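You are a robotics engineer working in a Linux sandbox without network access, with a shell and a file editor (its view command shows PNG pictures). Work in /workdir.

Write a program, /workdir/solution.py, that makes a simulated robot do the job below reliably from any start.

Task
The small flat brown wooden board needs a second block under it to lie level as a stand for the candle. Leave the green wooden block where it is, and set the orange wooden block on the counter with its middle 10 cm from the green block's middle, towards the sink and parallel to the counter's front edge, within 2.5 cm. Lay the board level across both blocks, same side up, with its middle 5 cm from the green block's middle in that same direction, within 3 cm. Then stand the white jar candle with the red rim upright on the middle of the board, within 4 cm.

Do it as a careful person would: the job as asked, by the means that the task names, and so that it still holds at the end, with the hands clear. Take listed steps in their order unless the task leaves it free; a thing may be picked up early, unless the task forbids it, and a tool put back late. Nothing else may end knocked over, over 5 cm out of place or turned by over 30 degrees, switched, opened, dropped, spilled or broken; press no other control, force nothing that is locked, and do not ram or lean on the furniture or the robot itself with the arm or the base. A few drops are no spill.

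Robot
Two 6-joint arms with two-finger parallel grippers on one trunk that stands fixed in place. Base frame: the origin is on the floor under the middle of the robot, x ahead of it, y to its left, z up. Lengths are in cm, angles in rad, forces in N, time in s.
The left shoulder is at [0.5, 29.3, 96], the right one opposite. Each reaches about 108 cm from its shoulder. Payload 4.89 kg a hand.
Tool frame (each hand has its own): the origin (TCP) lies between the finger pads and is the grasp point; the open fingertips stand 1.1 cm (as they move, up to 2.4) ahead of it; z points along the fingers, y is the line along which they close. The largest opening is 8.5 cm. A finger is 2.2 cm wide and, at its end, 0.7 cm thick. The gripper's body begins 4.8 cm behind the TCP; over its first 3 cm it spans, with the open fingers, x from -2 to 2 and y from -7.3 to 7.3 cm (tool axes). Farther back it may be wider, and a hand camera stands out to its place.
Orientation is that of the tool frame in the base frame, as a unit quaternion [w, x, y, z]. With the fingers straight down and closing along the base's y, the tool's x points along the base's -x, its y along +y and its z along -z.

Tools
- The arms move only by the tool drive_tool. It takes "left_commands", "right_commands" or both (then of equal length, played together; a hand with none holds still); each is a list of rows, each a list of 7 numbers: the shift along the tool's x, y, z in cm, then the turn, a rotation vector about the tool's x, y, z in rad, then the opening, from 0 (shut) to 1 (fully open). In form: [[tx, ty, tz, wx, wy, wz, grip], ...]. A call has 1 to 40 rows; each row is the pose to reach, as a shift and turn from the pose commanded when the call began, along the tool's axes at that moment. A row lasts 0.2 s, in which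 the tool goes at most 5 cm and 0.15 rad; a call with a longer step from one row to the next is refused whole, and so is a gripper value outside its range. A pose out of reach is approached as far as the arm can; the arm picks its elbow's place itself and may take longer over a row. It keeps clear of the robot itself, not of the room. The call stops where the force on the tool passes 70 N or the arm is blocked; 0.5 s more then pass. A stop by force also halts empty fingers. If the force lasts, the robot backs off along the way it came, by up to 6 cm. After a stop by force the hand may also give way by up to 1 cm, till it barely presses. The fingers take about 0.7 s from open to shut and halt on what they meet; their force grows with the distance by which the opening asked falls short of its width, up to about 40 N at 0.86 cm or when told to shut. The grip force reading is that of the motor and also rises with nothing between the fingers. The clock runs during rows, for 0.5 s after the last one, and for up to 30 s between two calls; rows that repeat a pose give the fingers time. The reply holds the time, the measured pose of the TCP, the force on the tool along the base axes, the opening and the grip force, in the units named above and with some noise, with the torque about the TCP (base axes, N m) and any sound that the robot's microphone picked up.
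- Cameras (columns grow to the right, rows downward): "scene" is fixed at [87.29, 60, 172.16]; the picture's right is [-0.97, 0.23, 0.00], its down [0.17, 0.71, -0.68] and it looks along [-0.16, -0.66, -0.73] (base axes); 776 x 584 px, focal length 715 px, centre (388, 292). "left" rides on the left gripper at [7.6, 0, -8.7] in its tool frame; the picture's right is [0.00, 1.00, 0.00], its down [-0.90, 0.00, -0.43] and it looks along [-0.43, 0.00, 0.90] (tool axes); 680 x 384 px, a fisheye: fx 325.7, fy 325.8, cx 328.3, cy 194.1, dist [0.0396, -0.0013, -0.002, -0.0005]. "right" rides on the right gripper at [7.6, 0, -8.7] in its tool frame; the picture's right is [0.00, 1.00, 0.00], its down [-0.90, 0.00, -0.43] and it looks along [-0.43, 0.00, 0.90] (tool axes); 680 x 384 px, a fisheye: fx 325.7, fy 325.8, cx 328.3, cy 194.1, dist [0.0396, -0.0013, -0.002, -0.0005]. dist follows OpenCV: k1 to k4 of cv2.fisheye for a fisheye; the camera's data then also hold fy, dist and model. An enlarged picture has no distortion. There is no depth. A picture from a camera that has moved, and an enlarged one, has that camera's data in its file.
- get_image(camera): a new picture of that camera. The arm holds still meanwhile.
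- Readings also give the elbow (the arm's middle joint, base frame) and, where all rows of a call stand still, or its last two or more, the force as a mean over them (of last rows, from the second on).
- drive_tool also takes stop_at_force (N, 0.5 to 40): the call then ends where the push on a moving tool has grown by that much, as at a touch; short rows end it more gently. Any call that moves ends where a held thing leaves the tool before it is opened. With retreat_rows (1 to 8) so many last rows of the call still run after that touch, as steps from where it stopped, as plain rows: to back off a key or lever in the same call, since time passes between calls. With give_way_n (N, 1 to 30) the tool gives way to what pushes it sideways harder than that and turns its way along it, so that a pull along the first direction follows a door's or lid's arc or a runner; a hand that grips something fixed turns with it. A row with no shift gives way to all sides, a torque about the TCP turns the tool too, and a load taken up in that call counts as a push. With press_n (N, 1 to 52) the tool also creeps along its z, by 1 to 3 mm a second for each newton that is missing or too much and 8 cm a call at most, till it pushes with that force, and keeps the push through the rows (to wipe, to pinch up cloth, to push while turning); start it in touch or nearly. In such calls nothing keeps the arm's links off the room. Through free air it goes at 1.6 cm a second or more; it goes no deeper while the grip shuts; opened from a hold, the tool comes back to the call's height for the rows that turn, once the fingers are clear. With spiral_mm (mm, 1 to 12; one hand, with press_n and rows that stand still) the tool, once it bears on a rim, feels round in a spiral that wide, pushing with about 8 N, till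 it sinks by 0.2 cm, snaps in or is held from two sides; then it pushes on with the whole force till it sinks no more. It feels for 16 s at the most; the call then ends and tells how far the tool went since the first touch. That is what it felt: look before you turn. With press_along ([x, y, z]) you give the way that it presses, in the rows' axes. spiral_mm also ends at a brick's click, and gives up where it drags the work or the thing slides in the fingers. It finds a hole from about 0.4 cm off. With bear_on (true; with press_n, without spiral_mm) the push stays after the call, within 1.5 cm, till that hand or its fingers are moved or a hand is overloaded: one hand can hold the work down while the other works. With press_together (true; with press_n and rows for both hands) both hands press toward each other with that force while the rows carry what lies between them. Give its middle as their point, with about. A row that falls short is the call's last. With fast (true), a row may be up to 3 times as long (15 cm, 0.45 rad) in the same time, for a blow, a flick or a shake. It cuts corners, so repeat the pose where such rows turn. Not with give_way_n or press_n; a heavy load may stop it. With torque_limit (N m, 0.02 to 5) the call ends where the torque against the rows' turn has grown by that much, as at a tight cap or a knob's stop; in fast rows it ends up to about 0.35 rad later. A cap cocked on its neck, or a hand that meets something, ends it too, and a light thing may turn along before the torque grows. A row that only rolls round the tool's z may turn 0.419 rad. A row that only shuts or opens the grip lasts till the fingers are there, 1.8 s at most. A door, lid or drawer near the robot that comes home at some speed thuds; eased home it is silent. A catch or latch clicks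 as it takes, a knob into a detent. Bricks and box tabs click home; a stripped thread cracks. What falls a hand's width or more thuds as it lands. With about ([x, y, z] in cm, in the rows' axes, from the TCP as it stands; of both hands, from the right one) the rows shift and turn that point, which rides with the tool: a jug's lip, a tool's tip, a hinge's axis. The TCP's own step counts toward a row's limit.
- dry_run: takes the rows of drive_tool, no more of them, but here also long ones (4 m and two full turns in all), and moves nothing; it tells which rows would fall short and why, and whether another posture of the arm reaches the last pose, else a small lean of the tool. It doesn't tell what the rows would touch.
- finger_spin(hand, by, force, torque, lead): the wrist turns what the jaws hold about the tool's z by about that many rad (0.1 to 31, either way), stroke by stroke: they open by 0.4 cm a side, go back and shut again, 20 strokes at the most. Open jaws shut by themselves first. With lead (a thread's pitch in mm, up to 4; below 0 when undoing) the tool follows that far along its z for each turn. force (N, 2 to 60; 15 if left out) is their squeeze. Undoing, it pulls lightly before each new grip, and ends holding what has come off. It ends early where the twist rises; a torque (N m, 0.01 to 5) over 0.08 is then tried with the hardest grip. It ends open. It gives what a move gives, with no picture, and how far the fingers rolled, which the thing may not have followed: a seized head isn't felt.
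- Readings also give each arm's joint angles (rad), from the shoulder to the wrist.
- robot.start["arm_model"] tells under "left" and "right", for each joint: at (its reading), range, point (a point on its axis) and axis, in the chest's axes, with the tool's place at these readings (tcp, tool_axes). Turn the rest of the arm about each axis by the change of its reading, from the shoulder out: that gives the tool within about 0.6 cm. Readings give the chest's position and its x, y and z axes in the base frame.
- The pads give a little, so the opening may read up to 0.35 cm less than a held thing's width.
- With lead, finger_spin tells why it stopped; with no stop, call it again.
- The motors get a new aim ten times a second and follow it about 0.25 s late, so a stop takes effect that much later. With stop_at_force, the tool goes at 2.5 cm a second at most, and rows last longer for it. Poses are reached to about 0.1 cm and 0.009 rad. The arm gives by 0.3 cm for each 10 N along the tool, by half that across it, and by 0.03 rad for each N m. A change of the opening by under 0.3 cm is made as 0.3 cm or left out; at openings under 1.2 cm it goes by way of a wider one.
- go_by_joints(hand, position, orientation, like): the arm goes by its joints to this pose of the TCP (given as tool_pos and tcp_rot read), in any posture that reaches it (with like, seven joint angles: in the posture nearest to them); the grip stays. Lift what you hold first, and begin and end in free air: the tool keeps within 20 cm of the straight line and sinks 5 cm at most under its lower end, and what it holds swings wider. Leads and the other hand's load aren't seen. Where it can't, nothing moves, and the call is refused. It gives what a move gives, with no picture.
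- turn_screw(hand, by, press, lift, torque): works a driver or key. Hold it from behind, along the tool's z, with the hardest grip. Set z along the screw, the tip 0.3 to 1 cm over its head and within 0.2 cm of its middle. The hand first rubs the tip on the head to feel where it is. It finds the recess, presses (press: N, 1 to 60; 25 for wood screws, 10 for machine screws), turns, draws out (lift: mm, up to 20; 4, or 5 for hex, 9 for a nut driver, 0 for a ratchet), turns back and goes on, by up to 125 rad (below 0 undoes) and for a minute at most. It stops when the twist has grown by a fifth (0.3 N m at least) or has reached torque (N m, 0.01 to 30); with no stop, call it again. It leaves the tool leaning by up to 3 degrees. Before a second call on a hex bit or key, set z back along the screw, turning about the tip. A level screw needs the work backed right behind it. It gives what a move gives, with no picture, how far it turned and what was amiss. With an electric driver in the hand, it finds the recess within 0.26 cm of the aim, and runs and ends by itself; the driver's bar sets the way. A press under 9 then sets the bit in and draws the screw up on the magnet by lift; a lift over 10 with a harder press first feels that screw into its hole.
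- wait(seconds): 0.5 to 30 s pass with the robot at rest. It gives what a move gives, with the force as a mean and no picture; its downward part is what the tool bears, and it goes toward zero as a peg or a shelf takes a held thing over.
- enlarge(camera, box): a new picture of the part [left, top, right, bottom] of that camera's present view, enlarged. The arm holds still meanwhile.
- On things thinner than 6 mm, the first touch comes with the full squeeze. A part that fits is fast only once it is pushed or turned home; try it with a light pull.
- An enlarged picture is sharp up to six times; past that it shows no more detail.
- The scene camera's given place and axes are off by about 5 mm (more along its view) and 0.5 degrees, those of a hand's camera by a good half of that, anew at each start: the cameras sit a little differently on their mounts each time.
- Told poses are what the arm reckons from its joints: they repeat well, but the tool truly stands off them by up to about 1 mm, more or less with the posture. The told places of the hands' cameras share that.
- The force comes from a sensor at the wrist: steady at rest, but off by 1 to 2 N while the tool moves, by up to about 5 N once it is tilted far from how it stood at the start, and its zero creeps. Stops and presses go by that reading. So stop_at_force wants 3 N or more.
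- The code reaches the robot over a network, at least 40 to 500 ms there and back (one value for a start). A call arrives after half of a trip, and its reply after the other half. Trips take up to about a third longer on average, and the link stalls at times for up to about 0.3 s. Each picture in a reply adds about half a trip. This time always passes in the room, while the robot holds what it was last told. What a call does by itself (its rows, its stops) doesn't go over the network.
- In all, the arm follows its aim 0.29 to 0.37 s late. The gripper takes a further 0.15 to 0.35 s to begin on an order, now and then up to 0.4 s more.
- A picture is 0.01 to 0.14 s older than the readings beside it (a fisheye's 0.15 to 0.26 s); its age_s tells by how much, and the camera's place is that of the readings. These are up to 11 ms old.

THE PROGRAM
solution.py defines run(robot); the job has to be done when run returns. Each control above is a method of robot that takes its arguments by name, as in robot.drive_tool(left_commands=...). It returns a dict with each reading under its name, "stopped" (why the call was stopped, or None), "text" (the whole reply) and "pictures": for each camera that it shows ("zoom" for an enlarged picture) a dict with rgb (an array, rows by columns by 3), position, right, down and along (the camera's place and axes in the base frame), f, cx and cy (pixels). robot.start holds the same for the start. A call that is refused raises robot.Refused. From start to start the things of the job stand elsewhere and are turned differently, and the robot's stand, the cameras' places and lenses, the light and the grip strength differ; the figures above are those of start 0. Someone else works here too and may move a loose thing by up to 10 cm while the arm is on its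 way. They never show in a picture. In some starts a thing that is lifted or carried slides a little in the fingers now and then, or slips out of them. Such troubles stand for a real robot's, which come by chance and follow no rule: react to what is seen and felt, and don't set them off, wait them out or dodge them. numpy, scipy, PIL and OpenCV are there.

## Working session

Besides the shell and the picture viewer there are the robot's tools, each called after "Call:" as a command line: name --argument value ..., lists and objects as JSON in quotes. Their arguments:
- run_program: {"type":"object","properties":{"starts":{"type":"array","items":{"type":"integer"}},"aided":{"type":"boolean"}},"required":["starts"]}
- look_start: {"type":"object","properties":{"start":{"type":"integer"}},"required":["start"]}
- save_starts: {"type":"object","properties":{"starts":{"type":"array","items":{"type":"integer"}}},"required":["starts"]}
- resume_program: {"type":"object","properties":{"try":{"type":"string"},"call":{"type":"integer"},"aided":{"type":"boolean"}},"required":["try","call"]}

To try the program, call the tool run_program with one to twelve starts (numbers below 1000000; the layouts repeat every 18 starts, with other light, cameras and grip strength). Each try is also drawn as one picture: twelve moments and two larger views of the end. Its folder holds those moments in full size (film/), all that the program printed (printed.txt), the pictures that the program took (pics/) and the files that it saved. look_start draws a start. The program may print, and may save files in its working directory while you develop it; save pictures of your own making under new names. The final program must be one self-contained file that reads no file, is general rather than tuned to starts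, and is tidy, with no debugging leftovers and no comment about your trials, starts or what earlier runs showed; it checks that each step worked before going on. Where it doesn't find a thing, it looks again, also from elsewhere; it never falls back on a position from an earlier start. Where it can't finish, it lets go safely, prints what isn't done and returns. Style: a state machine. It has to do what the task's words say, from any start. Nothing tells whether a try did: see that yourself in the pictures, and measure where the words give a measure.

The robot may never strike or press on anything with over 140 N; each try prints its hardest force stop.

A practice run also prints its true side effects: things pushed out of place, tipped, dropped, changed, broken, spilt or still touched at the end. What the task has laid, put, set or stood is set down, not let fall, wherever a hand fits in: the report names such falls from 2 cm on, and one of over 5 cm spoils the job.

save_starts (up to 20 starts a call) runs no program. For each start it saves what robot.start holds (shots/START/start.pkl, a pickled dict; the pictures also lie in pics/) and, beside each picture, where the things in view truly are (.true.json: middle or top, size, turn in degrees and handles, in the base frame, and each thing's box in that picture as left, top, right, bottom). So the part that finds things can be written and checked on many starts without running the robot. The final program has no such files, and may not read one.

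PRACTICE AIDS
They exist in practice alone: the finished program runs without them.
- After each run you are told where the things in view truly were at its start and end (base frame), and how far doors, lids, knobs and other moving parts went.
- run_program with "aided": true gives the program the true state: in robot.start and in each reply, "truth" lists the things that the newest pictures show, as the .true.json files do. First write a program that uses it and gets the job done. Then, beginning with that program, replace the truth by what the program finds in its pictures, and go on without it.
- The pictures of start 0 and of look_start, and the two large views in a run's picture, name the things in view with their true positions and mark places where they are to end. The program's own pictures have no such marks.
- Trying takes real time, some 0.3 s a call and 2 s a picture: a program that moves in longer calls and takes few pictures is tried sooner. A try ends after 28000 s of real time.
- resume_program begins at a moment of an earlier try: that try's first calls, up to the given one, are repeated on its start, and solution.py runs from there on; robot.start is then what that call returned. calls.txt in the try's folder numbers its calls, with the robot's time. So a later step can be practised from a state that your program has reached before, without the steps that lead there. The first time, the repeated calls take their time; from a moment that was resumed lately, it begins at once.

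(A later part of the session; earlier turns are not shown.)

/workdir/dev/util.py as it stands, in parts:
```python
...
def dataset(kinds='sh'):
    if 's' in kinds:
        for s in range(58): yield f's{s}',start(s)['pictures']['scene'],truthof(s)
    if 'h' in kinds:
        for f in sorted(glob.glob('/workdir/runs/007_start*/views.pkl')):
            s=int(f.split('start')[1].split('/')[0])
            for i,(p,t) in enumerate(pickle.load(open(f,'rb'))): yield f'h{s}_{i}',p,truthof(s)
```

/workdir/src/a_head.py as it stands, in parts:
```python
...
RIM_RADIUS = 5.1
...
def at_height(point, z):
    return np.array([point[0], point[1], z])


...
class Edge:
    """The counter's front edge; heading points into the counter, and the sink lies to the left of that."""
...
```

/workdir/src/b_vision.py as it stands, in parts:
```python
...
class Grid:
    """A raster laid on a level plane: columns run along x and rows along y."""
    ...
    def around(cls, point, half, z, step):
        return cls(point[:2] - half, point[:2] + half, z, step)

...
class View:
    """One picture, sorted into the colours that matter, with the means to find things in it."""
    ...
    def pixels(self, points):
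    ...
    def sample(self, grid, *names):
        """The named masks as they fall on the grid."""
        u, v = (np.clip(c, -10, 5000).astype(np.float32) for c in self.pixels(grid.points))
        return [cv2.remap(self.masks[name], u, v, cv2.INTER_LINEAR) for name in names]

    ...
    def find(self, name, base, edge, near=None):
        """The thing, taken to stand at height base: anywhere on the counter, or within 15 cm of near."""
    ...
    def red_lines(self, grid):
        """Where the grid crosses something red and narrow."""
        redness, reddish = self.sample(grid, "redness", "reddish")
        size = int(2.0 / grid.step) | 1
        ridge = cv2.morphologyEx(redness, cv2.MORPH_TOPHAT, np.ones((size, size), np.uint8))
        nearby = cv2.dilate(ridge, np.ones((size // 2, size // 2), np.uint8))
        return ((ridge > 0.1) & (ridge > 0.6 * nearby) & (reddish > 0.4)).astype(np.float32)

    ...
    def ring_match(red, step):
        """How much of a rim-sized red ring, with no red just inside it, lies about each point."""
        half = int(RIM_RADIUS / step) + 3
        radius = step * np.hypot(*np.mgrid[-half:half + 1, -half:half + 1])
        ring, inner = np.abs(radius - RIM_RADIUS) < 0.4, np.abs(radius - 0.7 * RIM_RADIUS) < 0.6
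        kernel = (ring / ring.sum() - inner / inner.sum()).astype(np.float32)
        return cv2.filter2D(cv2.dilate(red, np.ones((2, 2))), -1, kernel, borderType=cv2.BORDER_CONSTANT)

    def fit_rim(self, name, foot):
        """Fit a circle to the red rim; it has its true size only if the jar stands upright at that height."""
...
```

```bash
cd /workdir && ls -R src dev | head -50 && cat src/a_head.py && cat src/b_vision.py
```

```text
dev:
base.py
e1.py
e2.py
e3.py
e4.py
mont.py
tvis.py
util.py
vmask.py

src:
a_head.py
b_vision.py
"""Build a stand from two blocks and a board, and put the jar candle on it.

The orange block is pinched across its width.  The board is wider than the jaws, so it is drawn over the
counter's front edge and taken by its faces.  The jar is wider too and is carried by its wall.
Lengths are in cm and angles in rad, in the robot's base frame.
"""
import itertools
import math
from dataclasses import dataclass, replace

import cv2
import numpy as np
from scipy.spatial.transform import Rotation

# The room.
COUNTER_Z = 91.0
CABINET_Z = 129.5            # underside of the wall cabinets
CABINET_DEPTH = 30.0         # their doors, from the counter's front edge
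CLUTTER_Z = COUNTER_Z + 20   # height allowed for whatever else stands on the counter
EDGE_TRIM = 0.4              # metal strip in front of the yellow top

# The things: length, width and height.
SIZE = {"green": (8.0, 4.0, 4.0), "orange": (8.0, 4.0, 4.0),
        "board": (17.4, 8.9, 1.3), "candle": (10.8, 10.8, 12.5)}
RIM_RADIUS = 5.1
BLOCK_TOP = COUNTER_Z + SIZE["green"][2]
STAND_TOP = BLOCK_TOP + SIZE["board"][2]

# The job.
BLOCK_OFFSET, BOARD_OFFSET = 10.0, 5.0

HANDS = ("left", "right")
UP = np.array([0.0, 0.0, 1.0])


# ---------------------------------------------------------------- geometry

def norm(v):
    return float(np.linalg.norm(v))


def wrap(angle, period=2 * math.pi):
    return (angle + period / 2) % period - period / 2


def direction(yaw):
    return np.array([math.cos(yaw), math.sin(yaw), 0.0])


def at_height(point, z):
    return np.array([point[0], point[1], z])


def turn(vector):
    return Rotation.from_rotvec(vector).as_matrix()


def turn_between(first, second):
    """Rotation vector, in the first frame's axes, that leads to the second frame."""
    return Rotation.from_matrix(first.T @ second).as_rotvec()


def tool_axes(heading, lean, roll=0.0):
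    """Fingers point down, then lean towards the heading.  Without roll they close level and across it."""
    return turn(heading * UP) @ turn([0, -lean, 0]) @ np.diag([-1.0, 1.0, -1.0]) @ turn(roll * UP)


@dataclass
class Thing:
    """One of the job's things; foot is the middle of its underside and yaw the way of its length."""
    name: str
    foot: np.ndarray
    yaw: float = 0.0
    seen: float = 1.0

    @property
    def top(self):
        return self.foot[2] + SIZE[self.name][2]

    def corners(self):
        length, width, _ = SIZE[self.name]
        along, across = direction(self.yaw) * length / 2, direction(self.yaw + math.pi / 2) * width / 2
        return self.foot + np.array([along + across, along - across, -along - across, -along + across])

    def distance(self, points):
        """Signed distance of points from the thing's surface."""
        length, width, height = SIZE[self.name]
        offset = points - self.foot
        above = np.abs(offset[..., 2] - height / 2) - height / 2
        if self.name == "candle":
            return box_distance(np.hypot(offset[..., 0], offset[..., 1]) - width / 2, above)
        return box_distance(np.abs(offset @ direction(self.yaw)) - length / 2,
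                            np.abs(offset @ direction(self.yaw + math.pi / 2)) - width / 2, above)


def box_distance(*gaps):
    """Signed distance from a box, given the gap to it along each of its axes."""
    gaps = np.array(gaps)
    return np.sqrt((np.maximum(gaps, 0) ** 2).sum(0)) + np.minimum(gaps.max(0), 0)


@dataclass
class Edge:
    """The counter's front edge; heading points into the counter, and the sink lies to the left of that."""
    point: np.ndarray
    heading: float

    @property
    def inward(self):
        return direction(self.heading)

    @property
    def sinkward(self):
        return direction(self.heading + math.pi / 2)

    def depth(self, points):
        return (points - self.point) @ self.inward

    def along(self, points):
        return (points - self.point) @ self.sinkward

    def place(self, depth, along, z):
        return at_height(self.point + depth * self.inward + along * self.sinkward, z)


# ------------------------------------------------------------------ vision

class Grid:
    """A raster laid on a level plane: columns run along x and rows along y."""

    def __init__(self, low, high, z, step):
        self.low, self.z, self.step = np.array(low[:2], float), z, step
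        x, y = np.meshgrid(np.arange(low[0], high[0], step), np.arange(low[1], high[1], step))
        self.points = np.stack([x, y, np.full_like(x, z)], -1)

    @classmethod
    def around(cls, point, half, z, step):
        return cls(point[:2] - half, point[:2] + half, z, step)

    @classmethod
    def workspace(cls, z, step):
        return cls((40, -75), (125, 65), z, step)

    def point(self, column, row):
        return at_height(self.low + self.step * np.array([column, row]), self.z)


class View:
    """One picture, sorted into the colours that matter, with the means to find things in it."""

    def __init__(self, picture):
        self.picture = picture
        self.eye = np.asarray(picture["position"], float)
        rgb = cv2.GaussianBlur(picture["rgb"].astype(np.float32), (0, 0), 0.7)
        red, green, blue = rgb[..., 0], rgb[..., 1], rgb[..., 2]
        hue = (green - blue) / np.maximum(red - blue, 1)
        saturation = (red - blue) / np.maximum(red, 1)
        # Bright colours come out paler and yellower, so the limits follow the brightness.
        yellow = hue > 0.48 + 0.12 * (np.maximum(red - 100, 0) / 155) ** 1.5
        vivid = saturation > 0.90 - 0.0013 * red
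        yellow &= ~((red > 248) & (saturation > 0.62) & (hue < 0.72))
        warm = ~yellow & (hue > 0.2) & (red > 30)
        masks = {
            "counter": yellow & (hue < 1.05) & (saturation > 0.62 - 0.0016 * red) & (red > 30),
            "orange": warm & vivid,
            "board": warm & ~vivid & (saturation > 0.56 - 0.0017 * red),
            "green": (green > 1.15 * red + 2) & (green > 1.6 * blue + 4),
            "reddish": (hue < 0.44) & (saturation > 0.2),
            "redness": np.log((red + 8) / (green + 8)),
            "picture": np.ones(red.shape, bool),
        }
        self.masks = {name: mask.astype(np.float32) for name, mask in masks.items()}

    def pixels(self, points):
        camera, offset = self.picture, points - self.eye
        x, y, z = (offset @ np.asarray(camera[axis]) for axis in ("right", "down", "along"))
        if camera.get("model") == "fisheye":
            radius = np.maximum(np.hypot(x, y), 1e-6)
            angle = np.minimum(np.arctan2(radius, z), 1.5)
            scale = angle * np.polyval([*camera["dist"][::-1], 1], angle ** 2) / radius
        else:
            scale = 1 / np.maximum(z, 1e-3)
        return (camera["cx"] + camera["f"] * x * scale,
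                camera["cy"] + camera.get("fy", camera["f"]) * y * scale)

    def sample(self, grid, *names):
        """The named masks as they fall on the grid."""
        u, v = (np.clip(c, -10, 5000).astype(np.float32) for c in self.pixels(grid.points))
        return [cv2.remap(self.masks[name], u, v, cv2.INTER_LINEAR) for name in names]

    def cast(self, points, z):
        """Where the lines of sight through the points meet a level plane."""
        ray = points - self.eye
        return self.eye + ray * ((z - self.eye[2]) / ray[..., 2])[..., None]

    def find_edge(self):
        """Fit a line to where the yellow top begins, seen from the robot."""
        grid = Grid.workspace(COUNTER_Z, 0.2)
        top, shown = self.sample(grid, "counter", "picture")
        solid = cv2.morphologyEx((top > 0.5).astype(np.uint8), cv2.MORPH_OPEN, np.ones((5, 11), np.uint8))
        rows = np.arange(len(solid))
        first = solid.argmax(1)
        valid = (first > 5) & (shown[rows, np.maximum(first - 5, 0)] > 0.9)
        x, y = grid.points[rows, first][valid, :2].T
        best = np.zeros(0, bool)
        for i, j in itertools.combinations(range(0, len(x), 20), 2):
            slope = (x[j] - x[i]) / (y[j] - y[i])
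            near = np.abs(x[i] + slope * (y - y[i]) - x) < 0.4
            if abs(slope) < 0.6 and near.sum() > best.sum():
                best = near
        if best.sum() * grid.step < 25:
            return None
        slope, start = np.polyfit(y[best], x[best], 1)
        return Edge(np.array([start - grid.step / 2 - EDGE_TRIM, 0.0, COUNTER_Z]), -math.atan(slope))

    def find(self, name, base, edge, near=None):
        """The thing, taken to stand at height base: anywhere on the counter, or within 15 cm of near."""
        top = base + SIZE[name][2]
        if self.eye[2] < top + 3:
            return None
        grid = Grid.workspace(top, 0.4) if near is None else Grid.around(near, 24, top, 0.4)
        colour = self.red_lines(grid) if name == "candle" else self.sample(grid, name)[0]
        depth = edge.depth(grid.points)
        colour *= (depth > (-3 if name == "candle" else -0.5)) & (depth < 52)
        if name == "candle":
            likeness, fit = self.ring_match(colour, grid.step), self.fit_rim
        else:
            size = int(SIZE[name][1] / grid.step) | 1
            likeness, fit = cv2.blur(colour, (size, size)), self.fit_box
        found = []
        for _ in range(3):
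            _, peak, _, spot = cv2.minMaxLoc(likeness)
            if peak < 0.2:
                break
            found.append(fit(name, at_height(grid.point(*spot), base)))
            cv2.circle(likeness, spot, int(0.7 * SIZE[name][0] / grid.step), 0, -1)
        found = [thing for thing in found if thing and -1 < edge.depth(thing.foot) < 48
                 and (near is None or norm((thing.foot - near)[:2]) < 15)]
        return max(found, key=lambda thing: thing.seen, default=None)

    def silhouette(self, thing, step, half):
        """How far each point lies inside the box's outline, as an image about the middle of its top."""
        corners = thing.corners()
        lower = self.cast(corners + UP * 0.4, thing.top)
        outline = np.vstack([corners, lower])[:, :2] - thing.foot[:2]
        hull = cv2.convexHull(outline.astype(np.float32))[:, 0]
        x, y = np.meshgrid(*[step * np.arange(-half, half + 1, dtype=np.float32)] * 2)
        inside = np.full(x.shape, np.inf, np.float32)
        for start, end in zip(hull, np.roll(hull, -1, 0)):
            dx, dy = (end - start) / max(norm(end - start), 1e-6)
            inside = np.minimum(inside, dx * (y - start[1]) - dy * (x - start[0]))
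        return inside

    def fit_box(self, name, foot):
        """Place the box's outline so that it covers its own colour and none of the bare counter."""
        length, width, height = SIZE[name]
        thing = Thing(name, foot)
        slant = norm((foot - self.eye)[:2]) / (self.eye[2] - foot[2])
        reach = math.hypot(length, width) / 2 + min(height * slant, 12) + 1.5
        for step, search, turns in ((0.4, 0.5 * length, np.radians(np.arange(-90, 90, 6))),
                                    (0.2, 1.6, np.radians(np.arange(-8, 9, 2))),
                                    (0.1, 1.2, np.radians(np.arange(-2, 3, 1)))):
            half, slack = int(reach / step), int(search / step)
            grid = Grid.around(thing.foot, (half + slack) * step + 1e-6, thing.top, step)
            own, bare = self.sample(grid, name, "counter")
            evidence = 1.05 * own - bare - 0.05
            shapes = [np.clip((self.silhouette(replace(thing, yaw=thing.yaw + t), step, half) + 0.1) / 0.5, 0, 1)
                      for t in turns]
            area = np.mean([shape.sum() for shape in shapes])
            scores = np.array([cv2.matchTemplate(evidence, shape, cv2.TM_CCORR) for shape in shapes]) / area
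            k, rows, columns = np.nonzero(scores >= scores.max() - 0.003)
            spread = step * math.hypot(np.ptp(rows), np.ptp(columns))
            if np.ptp(turns[k]) > 1.0:
                k = k[:1]
            thing = Thing(name, at_height(grid.point(columns.mean() + half, rows.mean() + half), foot[2]),
                          wrap(thing.yaw + turns[k].mean(), math.pi))
        own, bare = self.sample(Grid.around(thing.foot, half * step + 1e-6, thing.top, step), name, "counter")
        inside = self.silhouette(thing, step, half)
        core, halo = inside > 0.5, (inside < -0.4) & (inside > -1.2)
        seen, misfit = own[core].mean(), bare[core].mean() + own[halo].mean()
        if seen < 0.3 or misfit > 0.15 or spread > 1.2:
            return None
        return replace(thing, seen=float(seen - misfit))

    def red_lines(self, grid):
        """Where the grid crosses something red and narrow."""
        redness, reddish = self.sample(grid, "redness", "reddish")
        size = int(2.0 / grid.step) | 1
        ridge = cv2.morphologyEx(redness, cv2.MORPH_TOPHAT, np.ones((size, size), np.uint8))
        nearby = cv2.dilate(ridge, np.ones((size // 2, size // 2), np.uint8))
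        return ((ridge > 0.1) & (ridge > 0.6 * nearby) & (reddish > 0.4)).astype(np.float32)

    @staticmethod
    def ring_match(red, step):
        """How much of a rim-sized red ring, with no red just inside it, lies about each point."""
        half = int(RIM_RADIUS / step) + 3
        radius = step * np.hypot(*np.mgrid[-half:half + 1, -half:half + 1])
        ring, inner = np.abs(radius - RIM_RADIUS) < 0.4, np.abs(radius - 0.7 * RIM_RADIUS) < 0.6
        kernel = (ring / ring.sum() - inner / inner.sum()).astype(np.float32)
        return cv2.filter2D(cv2.dilate(red, np.ones((2, 2))), -1, kernel, borderType=cv2.BORDER_CONSTANT)

    def fit_rim(self, name, foot):
        """Fit a circle to the red rim; it has its true size only if the jar stands upright at that height."""
        grid = Grid.around(foot, 8, foot[2] + SIZE[name][2] - 0.25, 0.1)
        points = grid.points[self.red_lines(grid) > 0][:, :2]
        middle, radius = foot[:2], RIM_RADIUS
        for band in (1.0, 0.8, 0.6, 0.5):
            rim = points[np.abs(np.linalg.norm(points - middle, axis=1) - radius) < band]
            if len(rim) < 60:
                return None
            fit = np.linalg.lstsq(np.column_stack([2 * rim, np.ones(len(rim))]), (rim ** 2).sum(1), rcond=None)[0]
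            middle, radius = fit[:2], math.sqrt(fit[2] + fit[:2] @ fit[:2])
        offset = rim - middle
        true = np.abs(np.linalg.norm(offset, axis=1) - radius) < 0.15
        sectors = np.histogram(np.arctan2(offset[true, 1], offset[true, 0]), 36, (-math.pi, math.pi))[0]
        seen = float((sectors > 5).mean())
        if seen < 0.5 or abs(radius - RIM_RADIUS) > 0.35:
            return None
        return Thing(name, at_height(middle, foot[2]), 0.0, seen)
```

```bash
cd /workdir && cat dev/base.py && cat dev/util.py && cat dev/tvis.py && cat dev/vmask.py
```

```text
import math
import numpy as np
import cv2
from scipy.spatial.transform import Rotation as Rot

def unit(v):
    v=np.asarray(v,float); return v/np.linalg.norm(v)
def quat_matrix(q):
    return Rot.from_quat([q[1],q[2],q[3],q[0]]).as_matrix()
def rotm(v): return Rot.from_rotvec(np.asarray(v,float)).as_matrix()
def rotv(R): return Rot.from_matrix(R).as_rotvec()
def frame(z,y):
    z=unit(z); y=np.asarray(y,float); y=unit(y-z*(y@z)); return np.column_stack([np.cross(y,z),y,z])
def down_frame(heading,tilt=0.0,roll=0.0):
    R0=np.diag([-1.,1,-1])
    return rotm([0,0,heading])@rotm([0,-tilt,0])@R0@rotm([0,0,roll])

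class Bot:
    def __init__(s,robot):
        s.r=robot; s.last=robot.start; s.grip={'left':1.0,'right':1.0}; s.n=0
    def pose(s,h):
        return np.array(s.last[h+'_tool_pos'],float),quat_matrix(s.last[h+'_tcp_rot'])
    def rows(s,h,way,step,turn,grip):
        p0,R0=s.pose(h); out=[]; pa,Ra=p0,R0
        for p,R in way:
            p=np.asarray(p,float); w=rotv(Ra.T@R)
            n=max(1,math.ceil(max(np.linalg.norm(p-pa)/step,np.linalg.norm(w)/turn)))
            for i in range(1,n+1):
                out.append([*(R0.T@(pa+(p-pa)*i/n-p0)),*rotv(R0.T@Ra@rotm(w*i/n)),grip])
            pa,Ra=p,R
        return [[float(x) for x in r] for r in out]
    def note(s,tag,hs):
        L=s.last
        for h in hs:
            print(tag,h,'t',L['time_s'],'p',L[h+'_tool_pos'],'F',L[h+'_contact_force'],'M',L[h+'_moment'],'w',L[h+'_gripper_width'],'gf',L[h+'_gripper_force'],'stop',L['stopped'])
    def move(s,h,way,step=4.0,turn=0.12,grip=None,tag='move',**kw):
        if grip is not None: s.grip[h]=grip
        rows=s.rows(h,way,step,turn,s.grip[h])
        s.last=s.r.drive_tool(**{h+'_commands':rows},**kw)
        s.note(tag,[h]); return s.last
    def setgrip(s,h,g):
        s.grip[h]=g
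        s.last=s.r.drive_tool(**{h+'_commands':[[0,0,0,0,0,0,g]]*2}); s.note('grip',[h])
    def both(s,wl,wr,step=3.0,turn=0.1,tag='both',**kw):
        a=s.rows('left',wl,step,turn,s.grip['left']); b=s.rows('right',wr,step,turn,s.grip['right'])
        while len(a)<len(b): a.append(a[-1])
        while len(b)<len(a): b.append(b[-1])
        s.last=s.r.drive_tool(left_commands=a,right_commands=b,**kw); s.note(tag,['left','right']); return s.last
def project(pic,P):
    P=np.asarray(P,float); d=P-pic['position']
    x,y,z=d@pic['right'],d@pic['down'],d@pic['along']
    if pic.get('model')=='fisheye':
        r=np.hypot(x,y); th=np.arctan2(r,z); k=pic['dist']; t2=th*th
        s=th*(1+t2*(k[0]+t2*(k[1]+t2*(k[2]+t2*k[3]))))/np.maximum(r,1e-9)
    else: s=1/z
    return np.stack([pic['cx']+pic['f']*x*s,pic['cy']+pic.get('fy',pic['f'])*y*s],-1)
def zoom(bot,cam,P,size):
    pic=bot.r.get_image(camera=cam)['pictures'][cam] if cam!='scene' else bot.r.start['pictures']['scene']
    u,v=project(pic,P); H,W=pic['rgb'].shape[:2]
    l=int(np.clip(u-size/2,0,W-size)); t=int(np.clip(v-size*3/8,0,H-size*3/4))
    return bot.r.enlarge(camera=cam,box=[l,t,l+size,t+int(size*3/4)])
def truth(rep,name):
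    T=rep['truth']
    if isinstance(T,dict): T=T.get('things',T)
    for t in T:
        if t['name']==name: return t
def rays(pic,uv):
    uv=np.asarray(uv,float); x=(uv[...,0]-pic['cx'])/pic['f']; y=(uv[...,1]-pic['cy'])/pic.get('fy',pic['f'])
    if pic.get('model')=='fisheye':
        r=np.maximum(np.hypot(x,y),1e-9); th=r.copy(); k=pic['dist']
        for _ in range(8):
            t2=th*th; th=r/(1+t2*(k[0]+t2*(k[1]+t2*(k[2]+t2*k[3]))))
        x,y,z=x*np.sin(th)/r,y*np.sin(th)/r,np.cos(th)
    else: z=np.ones_like(x)
    d=x[...,None]*pic['right']+y[...,None]*pic['down']+z[...,None]*pic['along']
    return d/np.linalg.norm(d,axis=-1,keepdims=True)
def on_plane(pic,uv,z):
    d=rays(pic,uv); return pic['position']+d*((z-pic['position'][2])/d[...,2])[...,None]
UP=np.array([0.,0,1])
def wrap(a): return (a+math.pi)%(2*math.pi)-math.pi
class Arm:
    def __init__(s,start,hand):
        m=start['arm_model'][hand]; k=[0,1,3,4,5,6]
        s.o=np.array(start['chest position'],float)
        s.at=np.array(m['at'])[k]; s.range=np.array(m['range'])[k]
        s.P=np.array(m['point'])[k]+s.o; s.A=np.array([unit(m['axis'][i]) for i in k])
        s.tcp=np.array(m['tcp'])+s.o; s.R=Rot.from_matrix(np.array(m['tool_axes']).T).as_matrix()
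        P,A=s.P,s.A; P[5]=P[4]+A[4]*((P[5]-P[4])@A[4]); n=A[1]; flat=lambda v:v-n*(v@n)
        s.upper=np.linalg.norm(flat(P[2]-P[1])); s.fore=np.linalg.norm(flat(P[3]-P[2]))
        s.link=np.linalg.norm(flat(P[5]-P[3])); s.side=(P[5]-P[0])@n; s.length=np.linalg.norm(s.tcp-P[5])
        s.pan=A[0][2]; s.swing=A[4]@np.cross(n,UP); s.roll=A[5]@s.R[:,2]
    def fk(s,q):
        R=np.eye(3); t=np.zeros(3); pts=[]
        for i in range(6):
            pts.append(R@s.P[i]+t)
            Ri=rotm(s.A[i]*(q[i]-s.at[i])); t=R@(s.P[i]-Ri@s.P[i])+t; R=R@Ri
        return R@s.tcp+t,R@s.R,np.array(pts)
    def ik(s,p,R,flip=False):
        z=R[:,2]; w=p-s.length*z-s.P[0]; r=math.hypot(w[0],w[1])
        if r<=abs(s.side): return None
        th=math.atan2(w[1],w[0])-math.asin(s.side/r)
        u=np.array([math.cos(th),math.sin(th),0]); n=np.array([-u[1],u[0],0])
        d=np.cross(z,n); sd=np.linalg.norm(d)
        if sd<1e-3: return None
        d=d/sd*(-1 if flip else 1)
        a,b=w@u-s.link*(d@u),w[2]-s.link*d[2]
        c=(a*a+b*b-s.upper**2-s.fore**2)/(2*s.upper*s.fore)
        if abs(c)>1: return None
        e=math.acos(c); l=math.atan2(a,b)-math.atan2(s.fore*math.sin(e),s.upper+s.fore*c)
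        w1=l+e+math.atan2(d[2],d@u); w1=s.range[3].mean()+wrap(w1-s.range[3].mean())
        side=np.cross(n,d)
        w2=math.pi/2+s.swing*math.atan2(z@n,z@side)
        w3=s.roll*math.atan2(d@R[:,1],-d@R[:,0])
        return np.array([th*s.pan,l,e,w1,wrap(w2),w3])
import json,pickle,cv2,numpy as np
def start(s): return pickle.load(open(f'/workdir/shots/{s}/start.pkl','rb'))
def things(s):
    seen={}
    for c in ['scene','left','right']:
        for t in json.load(open(f'/workdir/shots/{s}/pics/000_{c}.true.json'))['things']: seen.setdefault(t['name'],t)
    return seen
def loadpic(path):
    path=path.rsplit('.',1)[0]
    d=json.load(open(path+'.json'))
    d={k:(np.array(v) if isinstance(v,list) else v) for k,v in d.items()}
    d['rgb']=cv2.imread(path+'.png')[...,::-1].copy(); return d
def tri(L):
    A=np.zeros((3,3));b=np.zeros(3)
    for o,d in L:
        M=np.eye(3)-np.outer(d,d);A+=M;b+=M@o
    p=np.linalg.solve(A,b); return p.round(1),[round(float(np.linalg.norm(np.cross(p-o,d))),1) for o,d in L]
import glob,os
GREEN={0:(88.7,-13.3),1:(78.4,-8.1),2:(100.0,-10.3),3:(76.3,0.0),4:(88.6,-23.0),5:(83.2,-12.0),6:(88.1,8.3),7:(70.8,-3.0),9:(83.7,-6.6),12:(74.4,-14.9),15:(85.3,-1.0),16:(73.7,3.4),17:(90.0,-8.5)}
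def truthof(s):
    T={}
    for t in json.load(open(f'/workdir/shots/{s%18}/pics/000_scene.true.json'))['things']: T.setdefault(t['name'],t)
    o={'orange':T['building brick']['centre'],'board':T['butter dish lid']['centre'],'candle':T['jar candle']['centre'],'counter':T['toaster counter']['top']}
    if s%18 in GREEN: o['green']=[*GREEN[s%18],93]
    return {k:np.array(v,float) for k,v in o.items()}
def dataset(kinds='sh'):
    if 's' in kinds:
        for s in range(58): yield f's{s}',start(s)['pictures']['scene'],truthof(s)
    if 'h' in kinds:
        for f in sorted(glob.glob('/workdir/runs/007_start*/views.pkl')):
            s=int(f.split('start')[1].split('/')[0])
            for i,(p,t) in enumerate(pickle.load(open(f,'rb'))): yield f'h{s}_{i}',p,truthof(s)
import time,sys
exec(open('/workdir/src/a_head.py').read()+open('/workdir/src/b_vision.py').read())
from util import *
from collections import defaultdict
E=defaultdict(list); t0=time.time(); n=0
for tag,p,T in dataset(sys.argv[1] if len(sys.argv)>1 else 'sh'):
    v=View(p); e=v.find_edge(); ex=T['counter'][0]-21.5; kind=tag[0]+(tag[-1] if tag[0]=='h' else ''); n+=1
    if e is None: E[kind,'edge-miss'].append(tag)
    else:
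        yy=v.eye[1] if tag[0]=='h' else 0
        E[kind,'edge'].append([-e.depth(np.array([ex,yy,91])),math.degrees(e.heading)])
    e=Edge(np.array([ex,0,91]),0)
    for name in SIZE:
        th=v.find(name,91,e)
        if name not in T: continue
        if th is None: E[kind,name+'-miss'].append(tag); continue
        d=(th.foot-T[name])[:2]; yaw=0 if name=='candle' else math.degrees(wrap(th.yaw-(0 if name=='board' else math.pi/2),math.pi))
        if norm(d)>(3 if tag[0]=='s' else 1.5) or abs(yaw)>6: print('BAD',tag,name,d.round(1),round(yaw),round(th.seen,2))
        else: E[kind,name].append([*d,yaw,th.seen])
print('time/pic',(time.time()-t0)/n)
np.set_printoptions(precision=2,suppress=True)
for k in sorted(E):
    if 'miss' in k[1]: print(k,' '.join(E[k]))
    else: a=np.array(E[k]); print(k,len(a),'mean',a.mean(0),'sd',a.std(0),'max',np.abs(a).max(0)[:-1],'min',a[:,-1].min().round(2))
import sys
exec(open('/workdir/src/a_head.py').read()+open('/workdir/src/b_vision.py').read())
from util import *
def tile(p,c,z,half=14,step=0.1):
    v=View(p); g=Grid.around(np.array(c,float),half,z,step)
    u,w=(a.astype(np.float32) for a in v.pixels(g.points))
    im=cv2.remap(p['rgb'],u,w,cv2.INTER_LINEAR)[...,::-1]
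    m=np.zeros(im.shape,np.float32)
    for n,col in [('counter',(0,160,160)),('orange',(0,110,255)),('board',(200,150,255)),('green',(0,255,0)),('reddish',(0,0,60))]:
        m+=v.sample(g,n)[0][...,None]*col
    return np.vstack([im,m.clip(0,255).astype(np.uint8)])
if __name__=='__main__':
    D={t:(p,T) for t,p,T in dataset()}
    ims=[]
    for a in sys.argv[1:]:
        t,n=a.split(':'); p,T=D[t]; i=tile(p,T[n],91+SIZE[n][2],half=14 if n=='board' else 9,step=0.125 if n=='board' else 9/112); cv2.putText(i,a,(2,12),0,.45,(255,255,0)); ims.append(i[:448,:224])
    while len(ims)%8: ims.append(ims[0]*0)
    cv2.imwrite('/workdir/pics/v.png',np.vstack([np.hstack(ims[k:k+8]) for k in range(0,len(ims),8)]))
```

```bash
cd /workdir && cat > dev/tcand.py <<'E'
import sys
exec(open('/workdir/src/a_head.py').read()+open('/workdir/src/b_vision.py').read())
from util import *
D={t:(p,T) for t,p,T in dataset()}
ims=[]
for t in sys.argv[1:]:
    p,T=D[t]; v=View(p); g=Grid.around(T['candle'],8,103.25,0.1)
    u,w=(a.astype(np.float32) for a in v.pixels(g.points))
    im=cv2.remap(p['rgb'],u,w,cv2.INTER_LINEAR)[...,::-1]
    m=v.red_lines(g); r=v.sample(g,'redness')[0]
    g2=Grid.around(T['candle'],32,103.5,0.4); m2=v.red_lines(g2); lk=v.ring_match(m2,0.4)
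    print(t,lk.max(),v.fit_rim('candle',at_height(T['candle'],91)),T['candle'])
    f=lambda a:np.repeat((a.clip(0,1)*255).astype(np.uint8)[:160,:160,None],3,2)
    ims.append(np.vstack([im[:160,:160],f(m),f(r),f(m2)]))
cv2.imwrite('/workdir/pics/v.png',cv2.resize(np.hstack(ims),None,fx=1.3,fy=1.3))
E
cd dev && python tcand.py h5_1 h6_1 h6_3 h9_3 s11 s29 s55 h7_3
```

```text
h5_1 0.8333334 None [ 75.  -38.1  97.2]
h6_1 0.775641 None [ 91.1 -12.7  97.2]
h6_3 0.8141026 None [ 91.1 -12.7  97.2]
h9_3 0.7371795 None [ 77.3 -24.1  97.2]
s11 0.8141026 Thing(name='candle', foot=array([ 68.05854503, -45.42636438,  91.        ]), yaw=0.0, seen=0.75) [ 67.4 -41.6  97.2]
s29 0.75 None [ 67.4 -41.6  97.2]
s55 0.82051283 Thing(name='candle', foot=array([ 79.55702669, -39.36028692,  91.        ]), yaw=0.0, seen=0.8888888888888888) [ 78.8 -36.3  97.2]Traceback (most recent call last):
  File "/workdir/dev/tcand.py", line 7, in <module>
    p,T=D[t]; v=View(p); g=Grid.around(T['candle'],8,103.25,0.1)
        ~^^^
KeyError: 'h7_3'
```

View /workdir/pics/v.png

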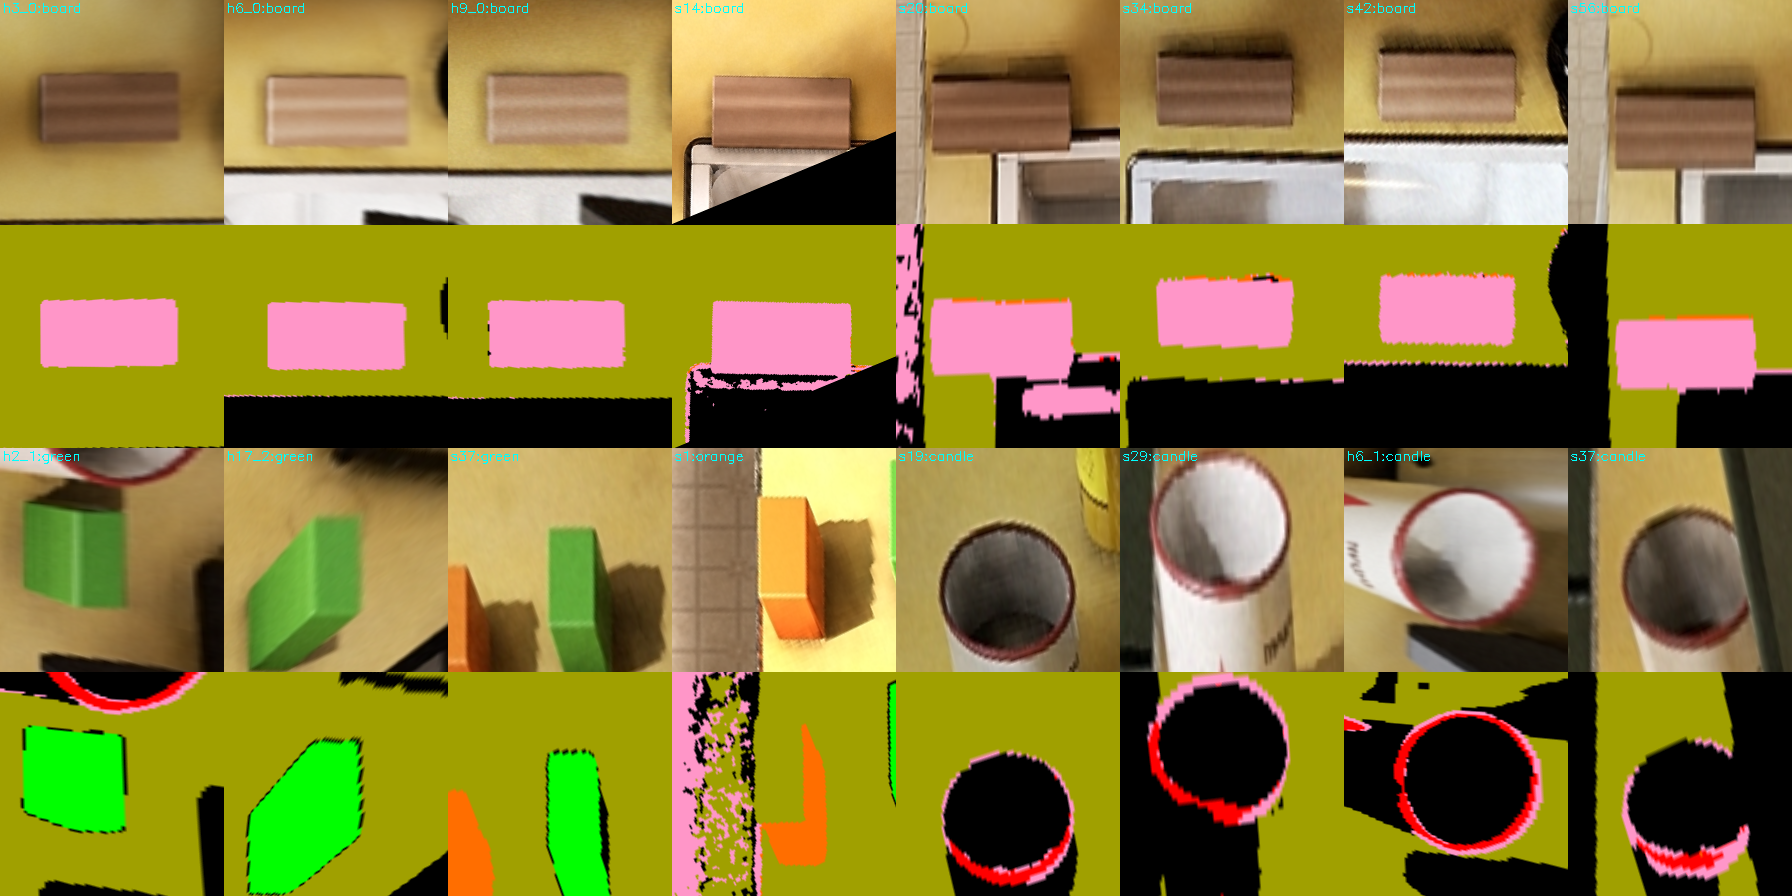

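```bash
cd /workdir/dev && python tcand.py h5_1 h6_1 h6_3 h9_3 s11 s29 s55 h5_3
```

```text
h5_1 0.8333334 None [ 75.  -38.1  97.2]
h6_1 0.775641 None [ 91.1 -12.7  97.2]
h6_3 0.8141026 None [ 91.1 -12.7  97.2]
h9_3 0.7371795 None [ 77.3 -24.1  97.2]
s11 0.8141026 Thing(name='candle', foot=array([ 68.05854503, -45.42636438,  91.        ]), yaw=0.0, seen=0.75) [ 67.4 -41.6  97.2]
s29 0.75 None [ 67.4 -41.6  97.2]
s55 0.82051283 Thing(name='candle', foot=array([ 79.55702669, -39.36028692,  91.        ]), yaw=0.0, seen=0.8888888888888888) [ 78.8 -36.3  97.2]
h5_3 0.8076923 Thing(name='candle', foot=array([ 75.42561002, -38.10004147,  91.        ]), yaw=0.0, seen=1.0) [ 75.  -38.1  97.2]
```

View /workdir/pics/v.png

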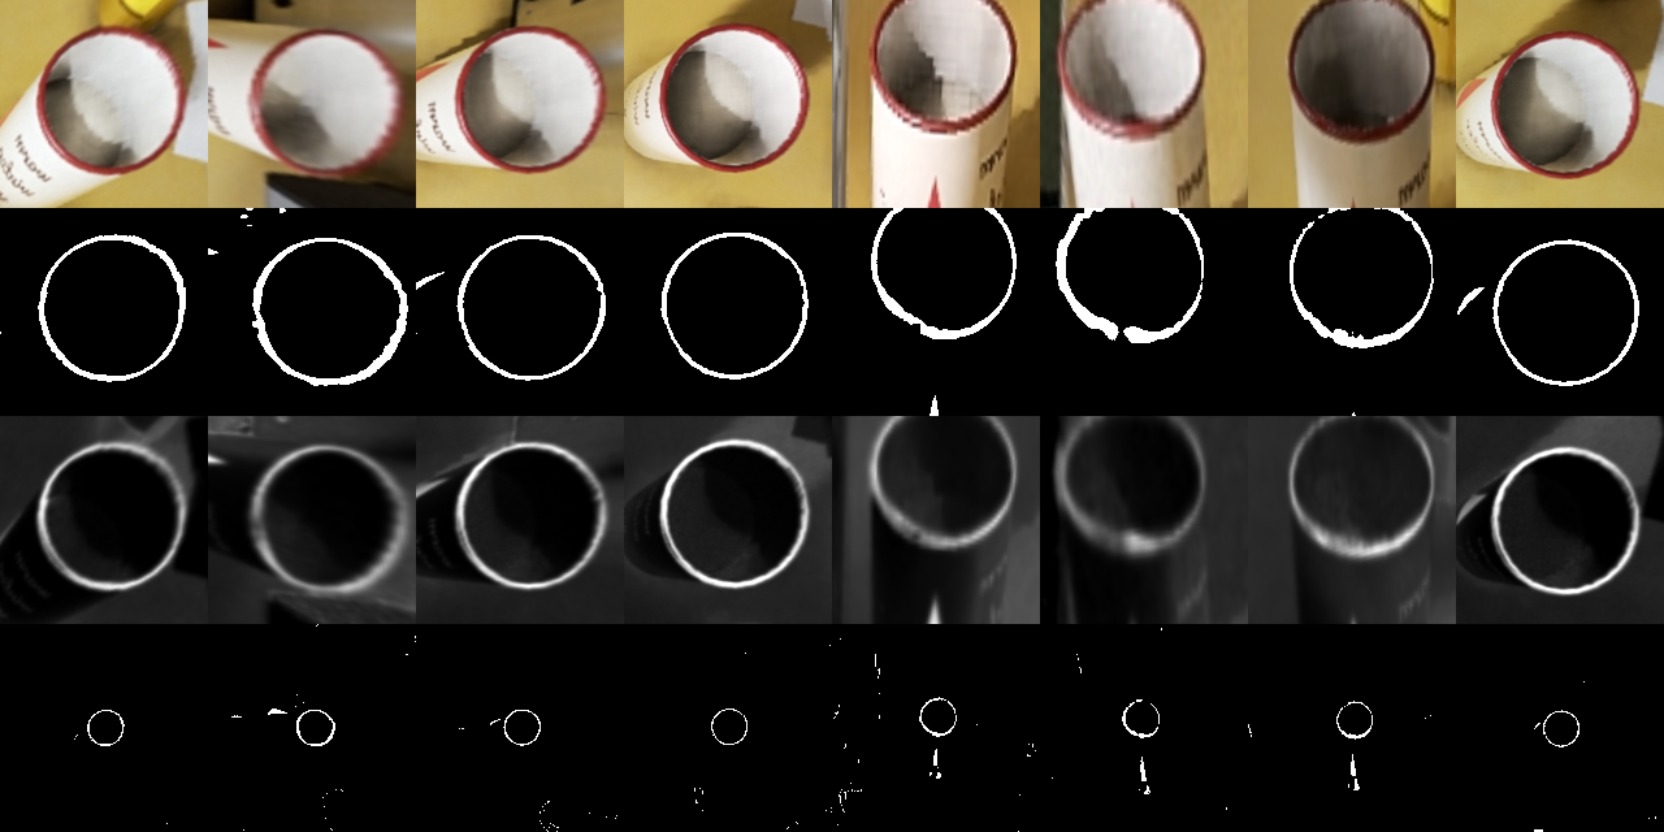

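```bash
cd /workdir/dev && cat > trad.py <<'E'
import sys
src=open('/workdir/src/a_head.py').read()+open('/workdir/src/b_vision.py').read()
src=src.replace("if seen < 0.5 or abs(radius - RIM_RADIUS) > 0.35:","global RAD; RAD=radius\n        if seen<0.5:")
exec(src)
from util import *
for t,p,T in dataset():
    v=View(p); e=Edge(np.array([T['counter'][0]-21.5,0,91]),0)
    th=v.find('candle',91,e)
    if th is not None:
        th=v.fit_rim('candle',th.foot)
    if th is not None and (t[0]=='h' or int(t[1:])<18): print(t,round(RAD,2),(th.foot-T['candle'])[:2].round(2),'eye',(v.eye-T['candle']).round(0),round(th.seen,2))
E
python trad.py
```

```text
s0 5.34 [ 0.03 -0.17] eye [ -2. 105.  75.] 0.92
s1 5.41 [-0.15 -2.77] eye [ 17. 102.  69.] 0.94
s2 5.41 [ 1.2  -1.64] eye [-38.  83.  74.] 0.94
s3 5.24 [-0.14 -0.11] eye [ -7. -45.  90.] 1.0
s4 5.29 [0.33 0.69] eye [-31. -52.  80.] 1.0
s5 5.26 [-0.5  -0.12] eye [ 8. 92. 89.] 1.0
s6 5.44 [ 1.38 -2.48] eye [-46.  81.  68.] 1.0
s7 5.39 [-1.18 -1.7 ] eye [  4. 109.  69.] 0.97
s8 5.31 [ 0.01 -0.96] eye [ 5. 86. 69.] 0.94
s9 5.32 [ 0.1  -1.09] eye [16. 88. 80.] 1.0
s10 5.44 [ 0.   -2.77] eye [ 2. 92. 66.] 0.97
s11 5.49 [ 0.67 -3.93] eye [ -5. 132.  95.] 1.0
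s12 5.37 [-0.3  -1.32] eye [-9. 87. 89.] 0.97
s13 5.38 [ 0.89 -1.4 ] eye [13. 93. 66.] 0.97
s14 5.39 [ 0.38 -1.22] eye [21. 98. 72.] 0.92
s15 5.33 [-0.26 -0.15] eye [12. 97. 62.] 0.97
s16 5.34 [ 0.31 -1.66] eye [19. 88. 78.] 0.97
s17 5.26 [-0.87 -0.22] eye [  9. -53.  81.] 0.97
h0_1 5.33 [-0.28  0.08] eye [-30.  23.  31.] 0.92
h0_3 5.29 [-0.21  0.11] eye [-14.   3.  28.] 1.0
h1_1 5.37 [ 0.59 -0.01] eye [-24.  14.  31.] 1.0
h1_3 5.38 [0.53 0.1 ] eye [-14.   3.  28.] 1.0
h12_1 5.34 [-0.13 -0.12] eye [-16.  11.  31.] 1.0
h12_3 5.35 [-0.08 -0.04] eye [-14.   3.  28.] 1.0
h15_0 5.31 [-0.24  0.03] eye [-20.  37.  31.] 1.0
h15_1 5.4 [ 0.35 -0.15] eye [-20.  -7.  31.] 1.0
h15_3 5.4 [ 0.23 -0.32] eye [-14.   3.  28.] 1.0
h16_1 5.32 [-0.02 -0.34] eye [-23.   9.  31.] 1.0
h16_3 5.34 [-0.05 -0.33] eye [-14.   3.  28.] 1.0
h17_1 5.43 [-0.08 -0.7 ] eye [-17.  18.  31.] 1.0
h17_3 5.44 [-0.06 -0.4 ] eye [-14.   3.  28.] 1.0
h2_0 5.43 [ 0.17 -0.01] eye [-35.  45.  31.] 0.89
h2_1 5.36 [-0.26  0.05] eye [-35.   1.  31.] 1.0
h2_3 5.24 [-0.42  0.08] eye [-19.   3.  28.] 1.0
h3_0 5.46 [-0.23 -0.3 ] eye [-30.  54.  31.] 0.58
h3_1 5.42 [ 0.54 -0.09] eye [-30.  10.  31.] 0.97
h3_3 5.39 [0.36 0.07] eye [-15.   3.  28.] 1.0
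h4_1 5.35 [-0.11 -0.34] eye [-20.  17.  31.] 1.0
h4_3 5.37 [-0.   -0.18] eye [-14.   3.  28.] 1.0
h5_1 5.46 [ 0.6  -0.39] eye [-20.  16.  31.] 1.0
h5_3 5.44 [0.43 0.  ] eye [-14.   3.  28.] 1.0
h6_0 5.55 [ 1.31 -0.68] eye [-36.  35.  31.] 0.94
h6_1 5.55 [ 1.28 -0.14] eye [-36.  -9.  31.] 1.0
h6_3 5.46 [ 0.83 -0.42] eye [-21.   3.  28.] 1.0
h9_0 5.41 [ 0.04 -0.2 ] eye [-23.  46.  31.] 0.64
h9_1 5.43 [ 0.59 -0.54] eye [-23.   2.  31.] 1.0
h9_3 5.47 [ 0.49 -0.56] eye [-14.   3.  28.] 1.0
```

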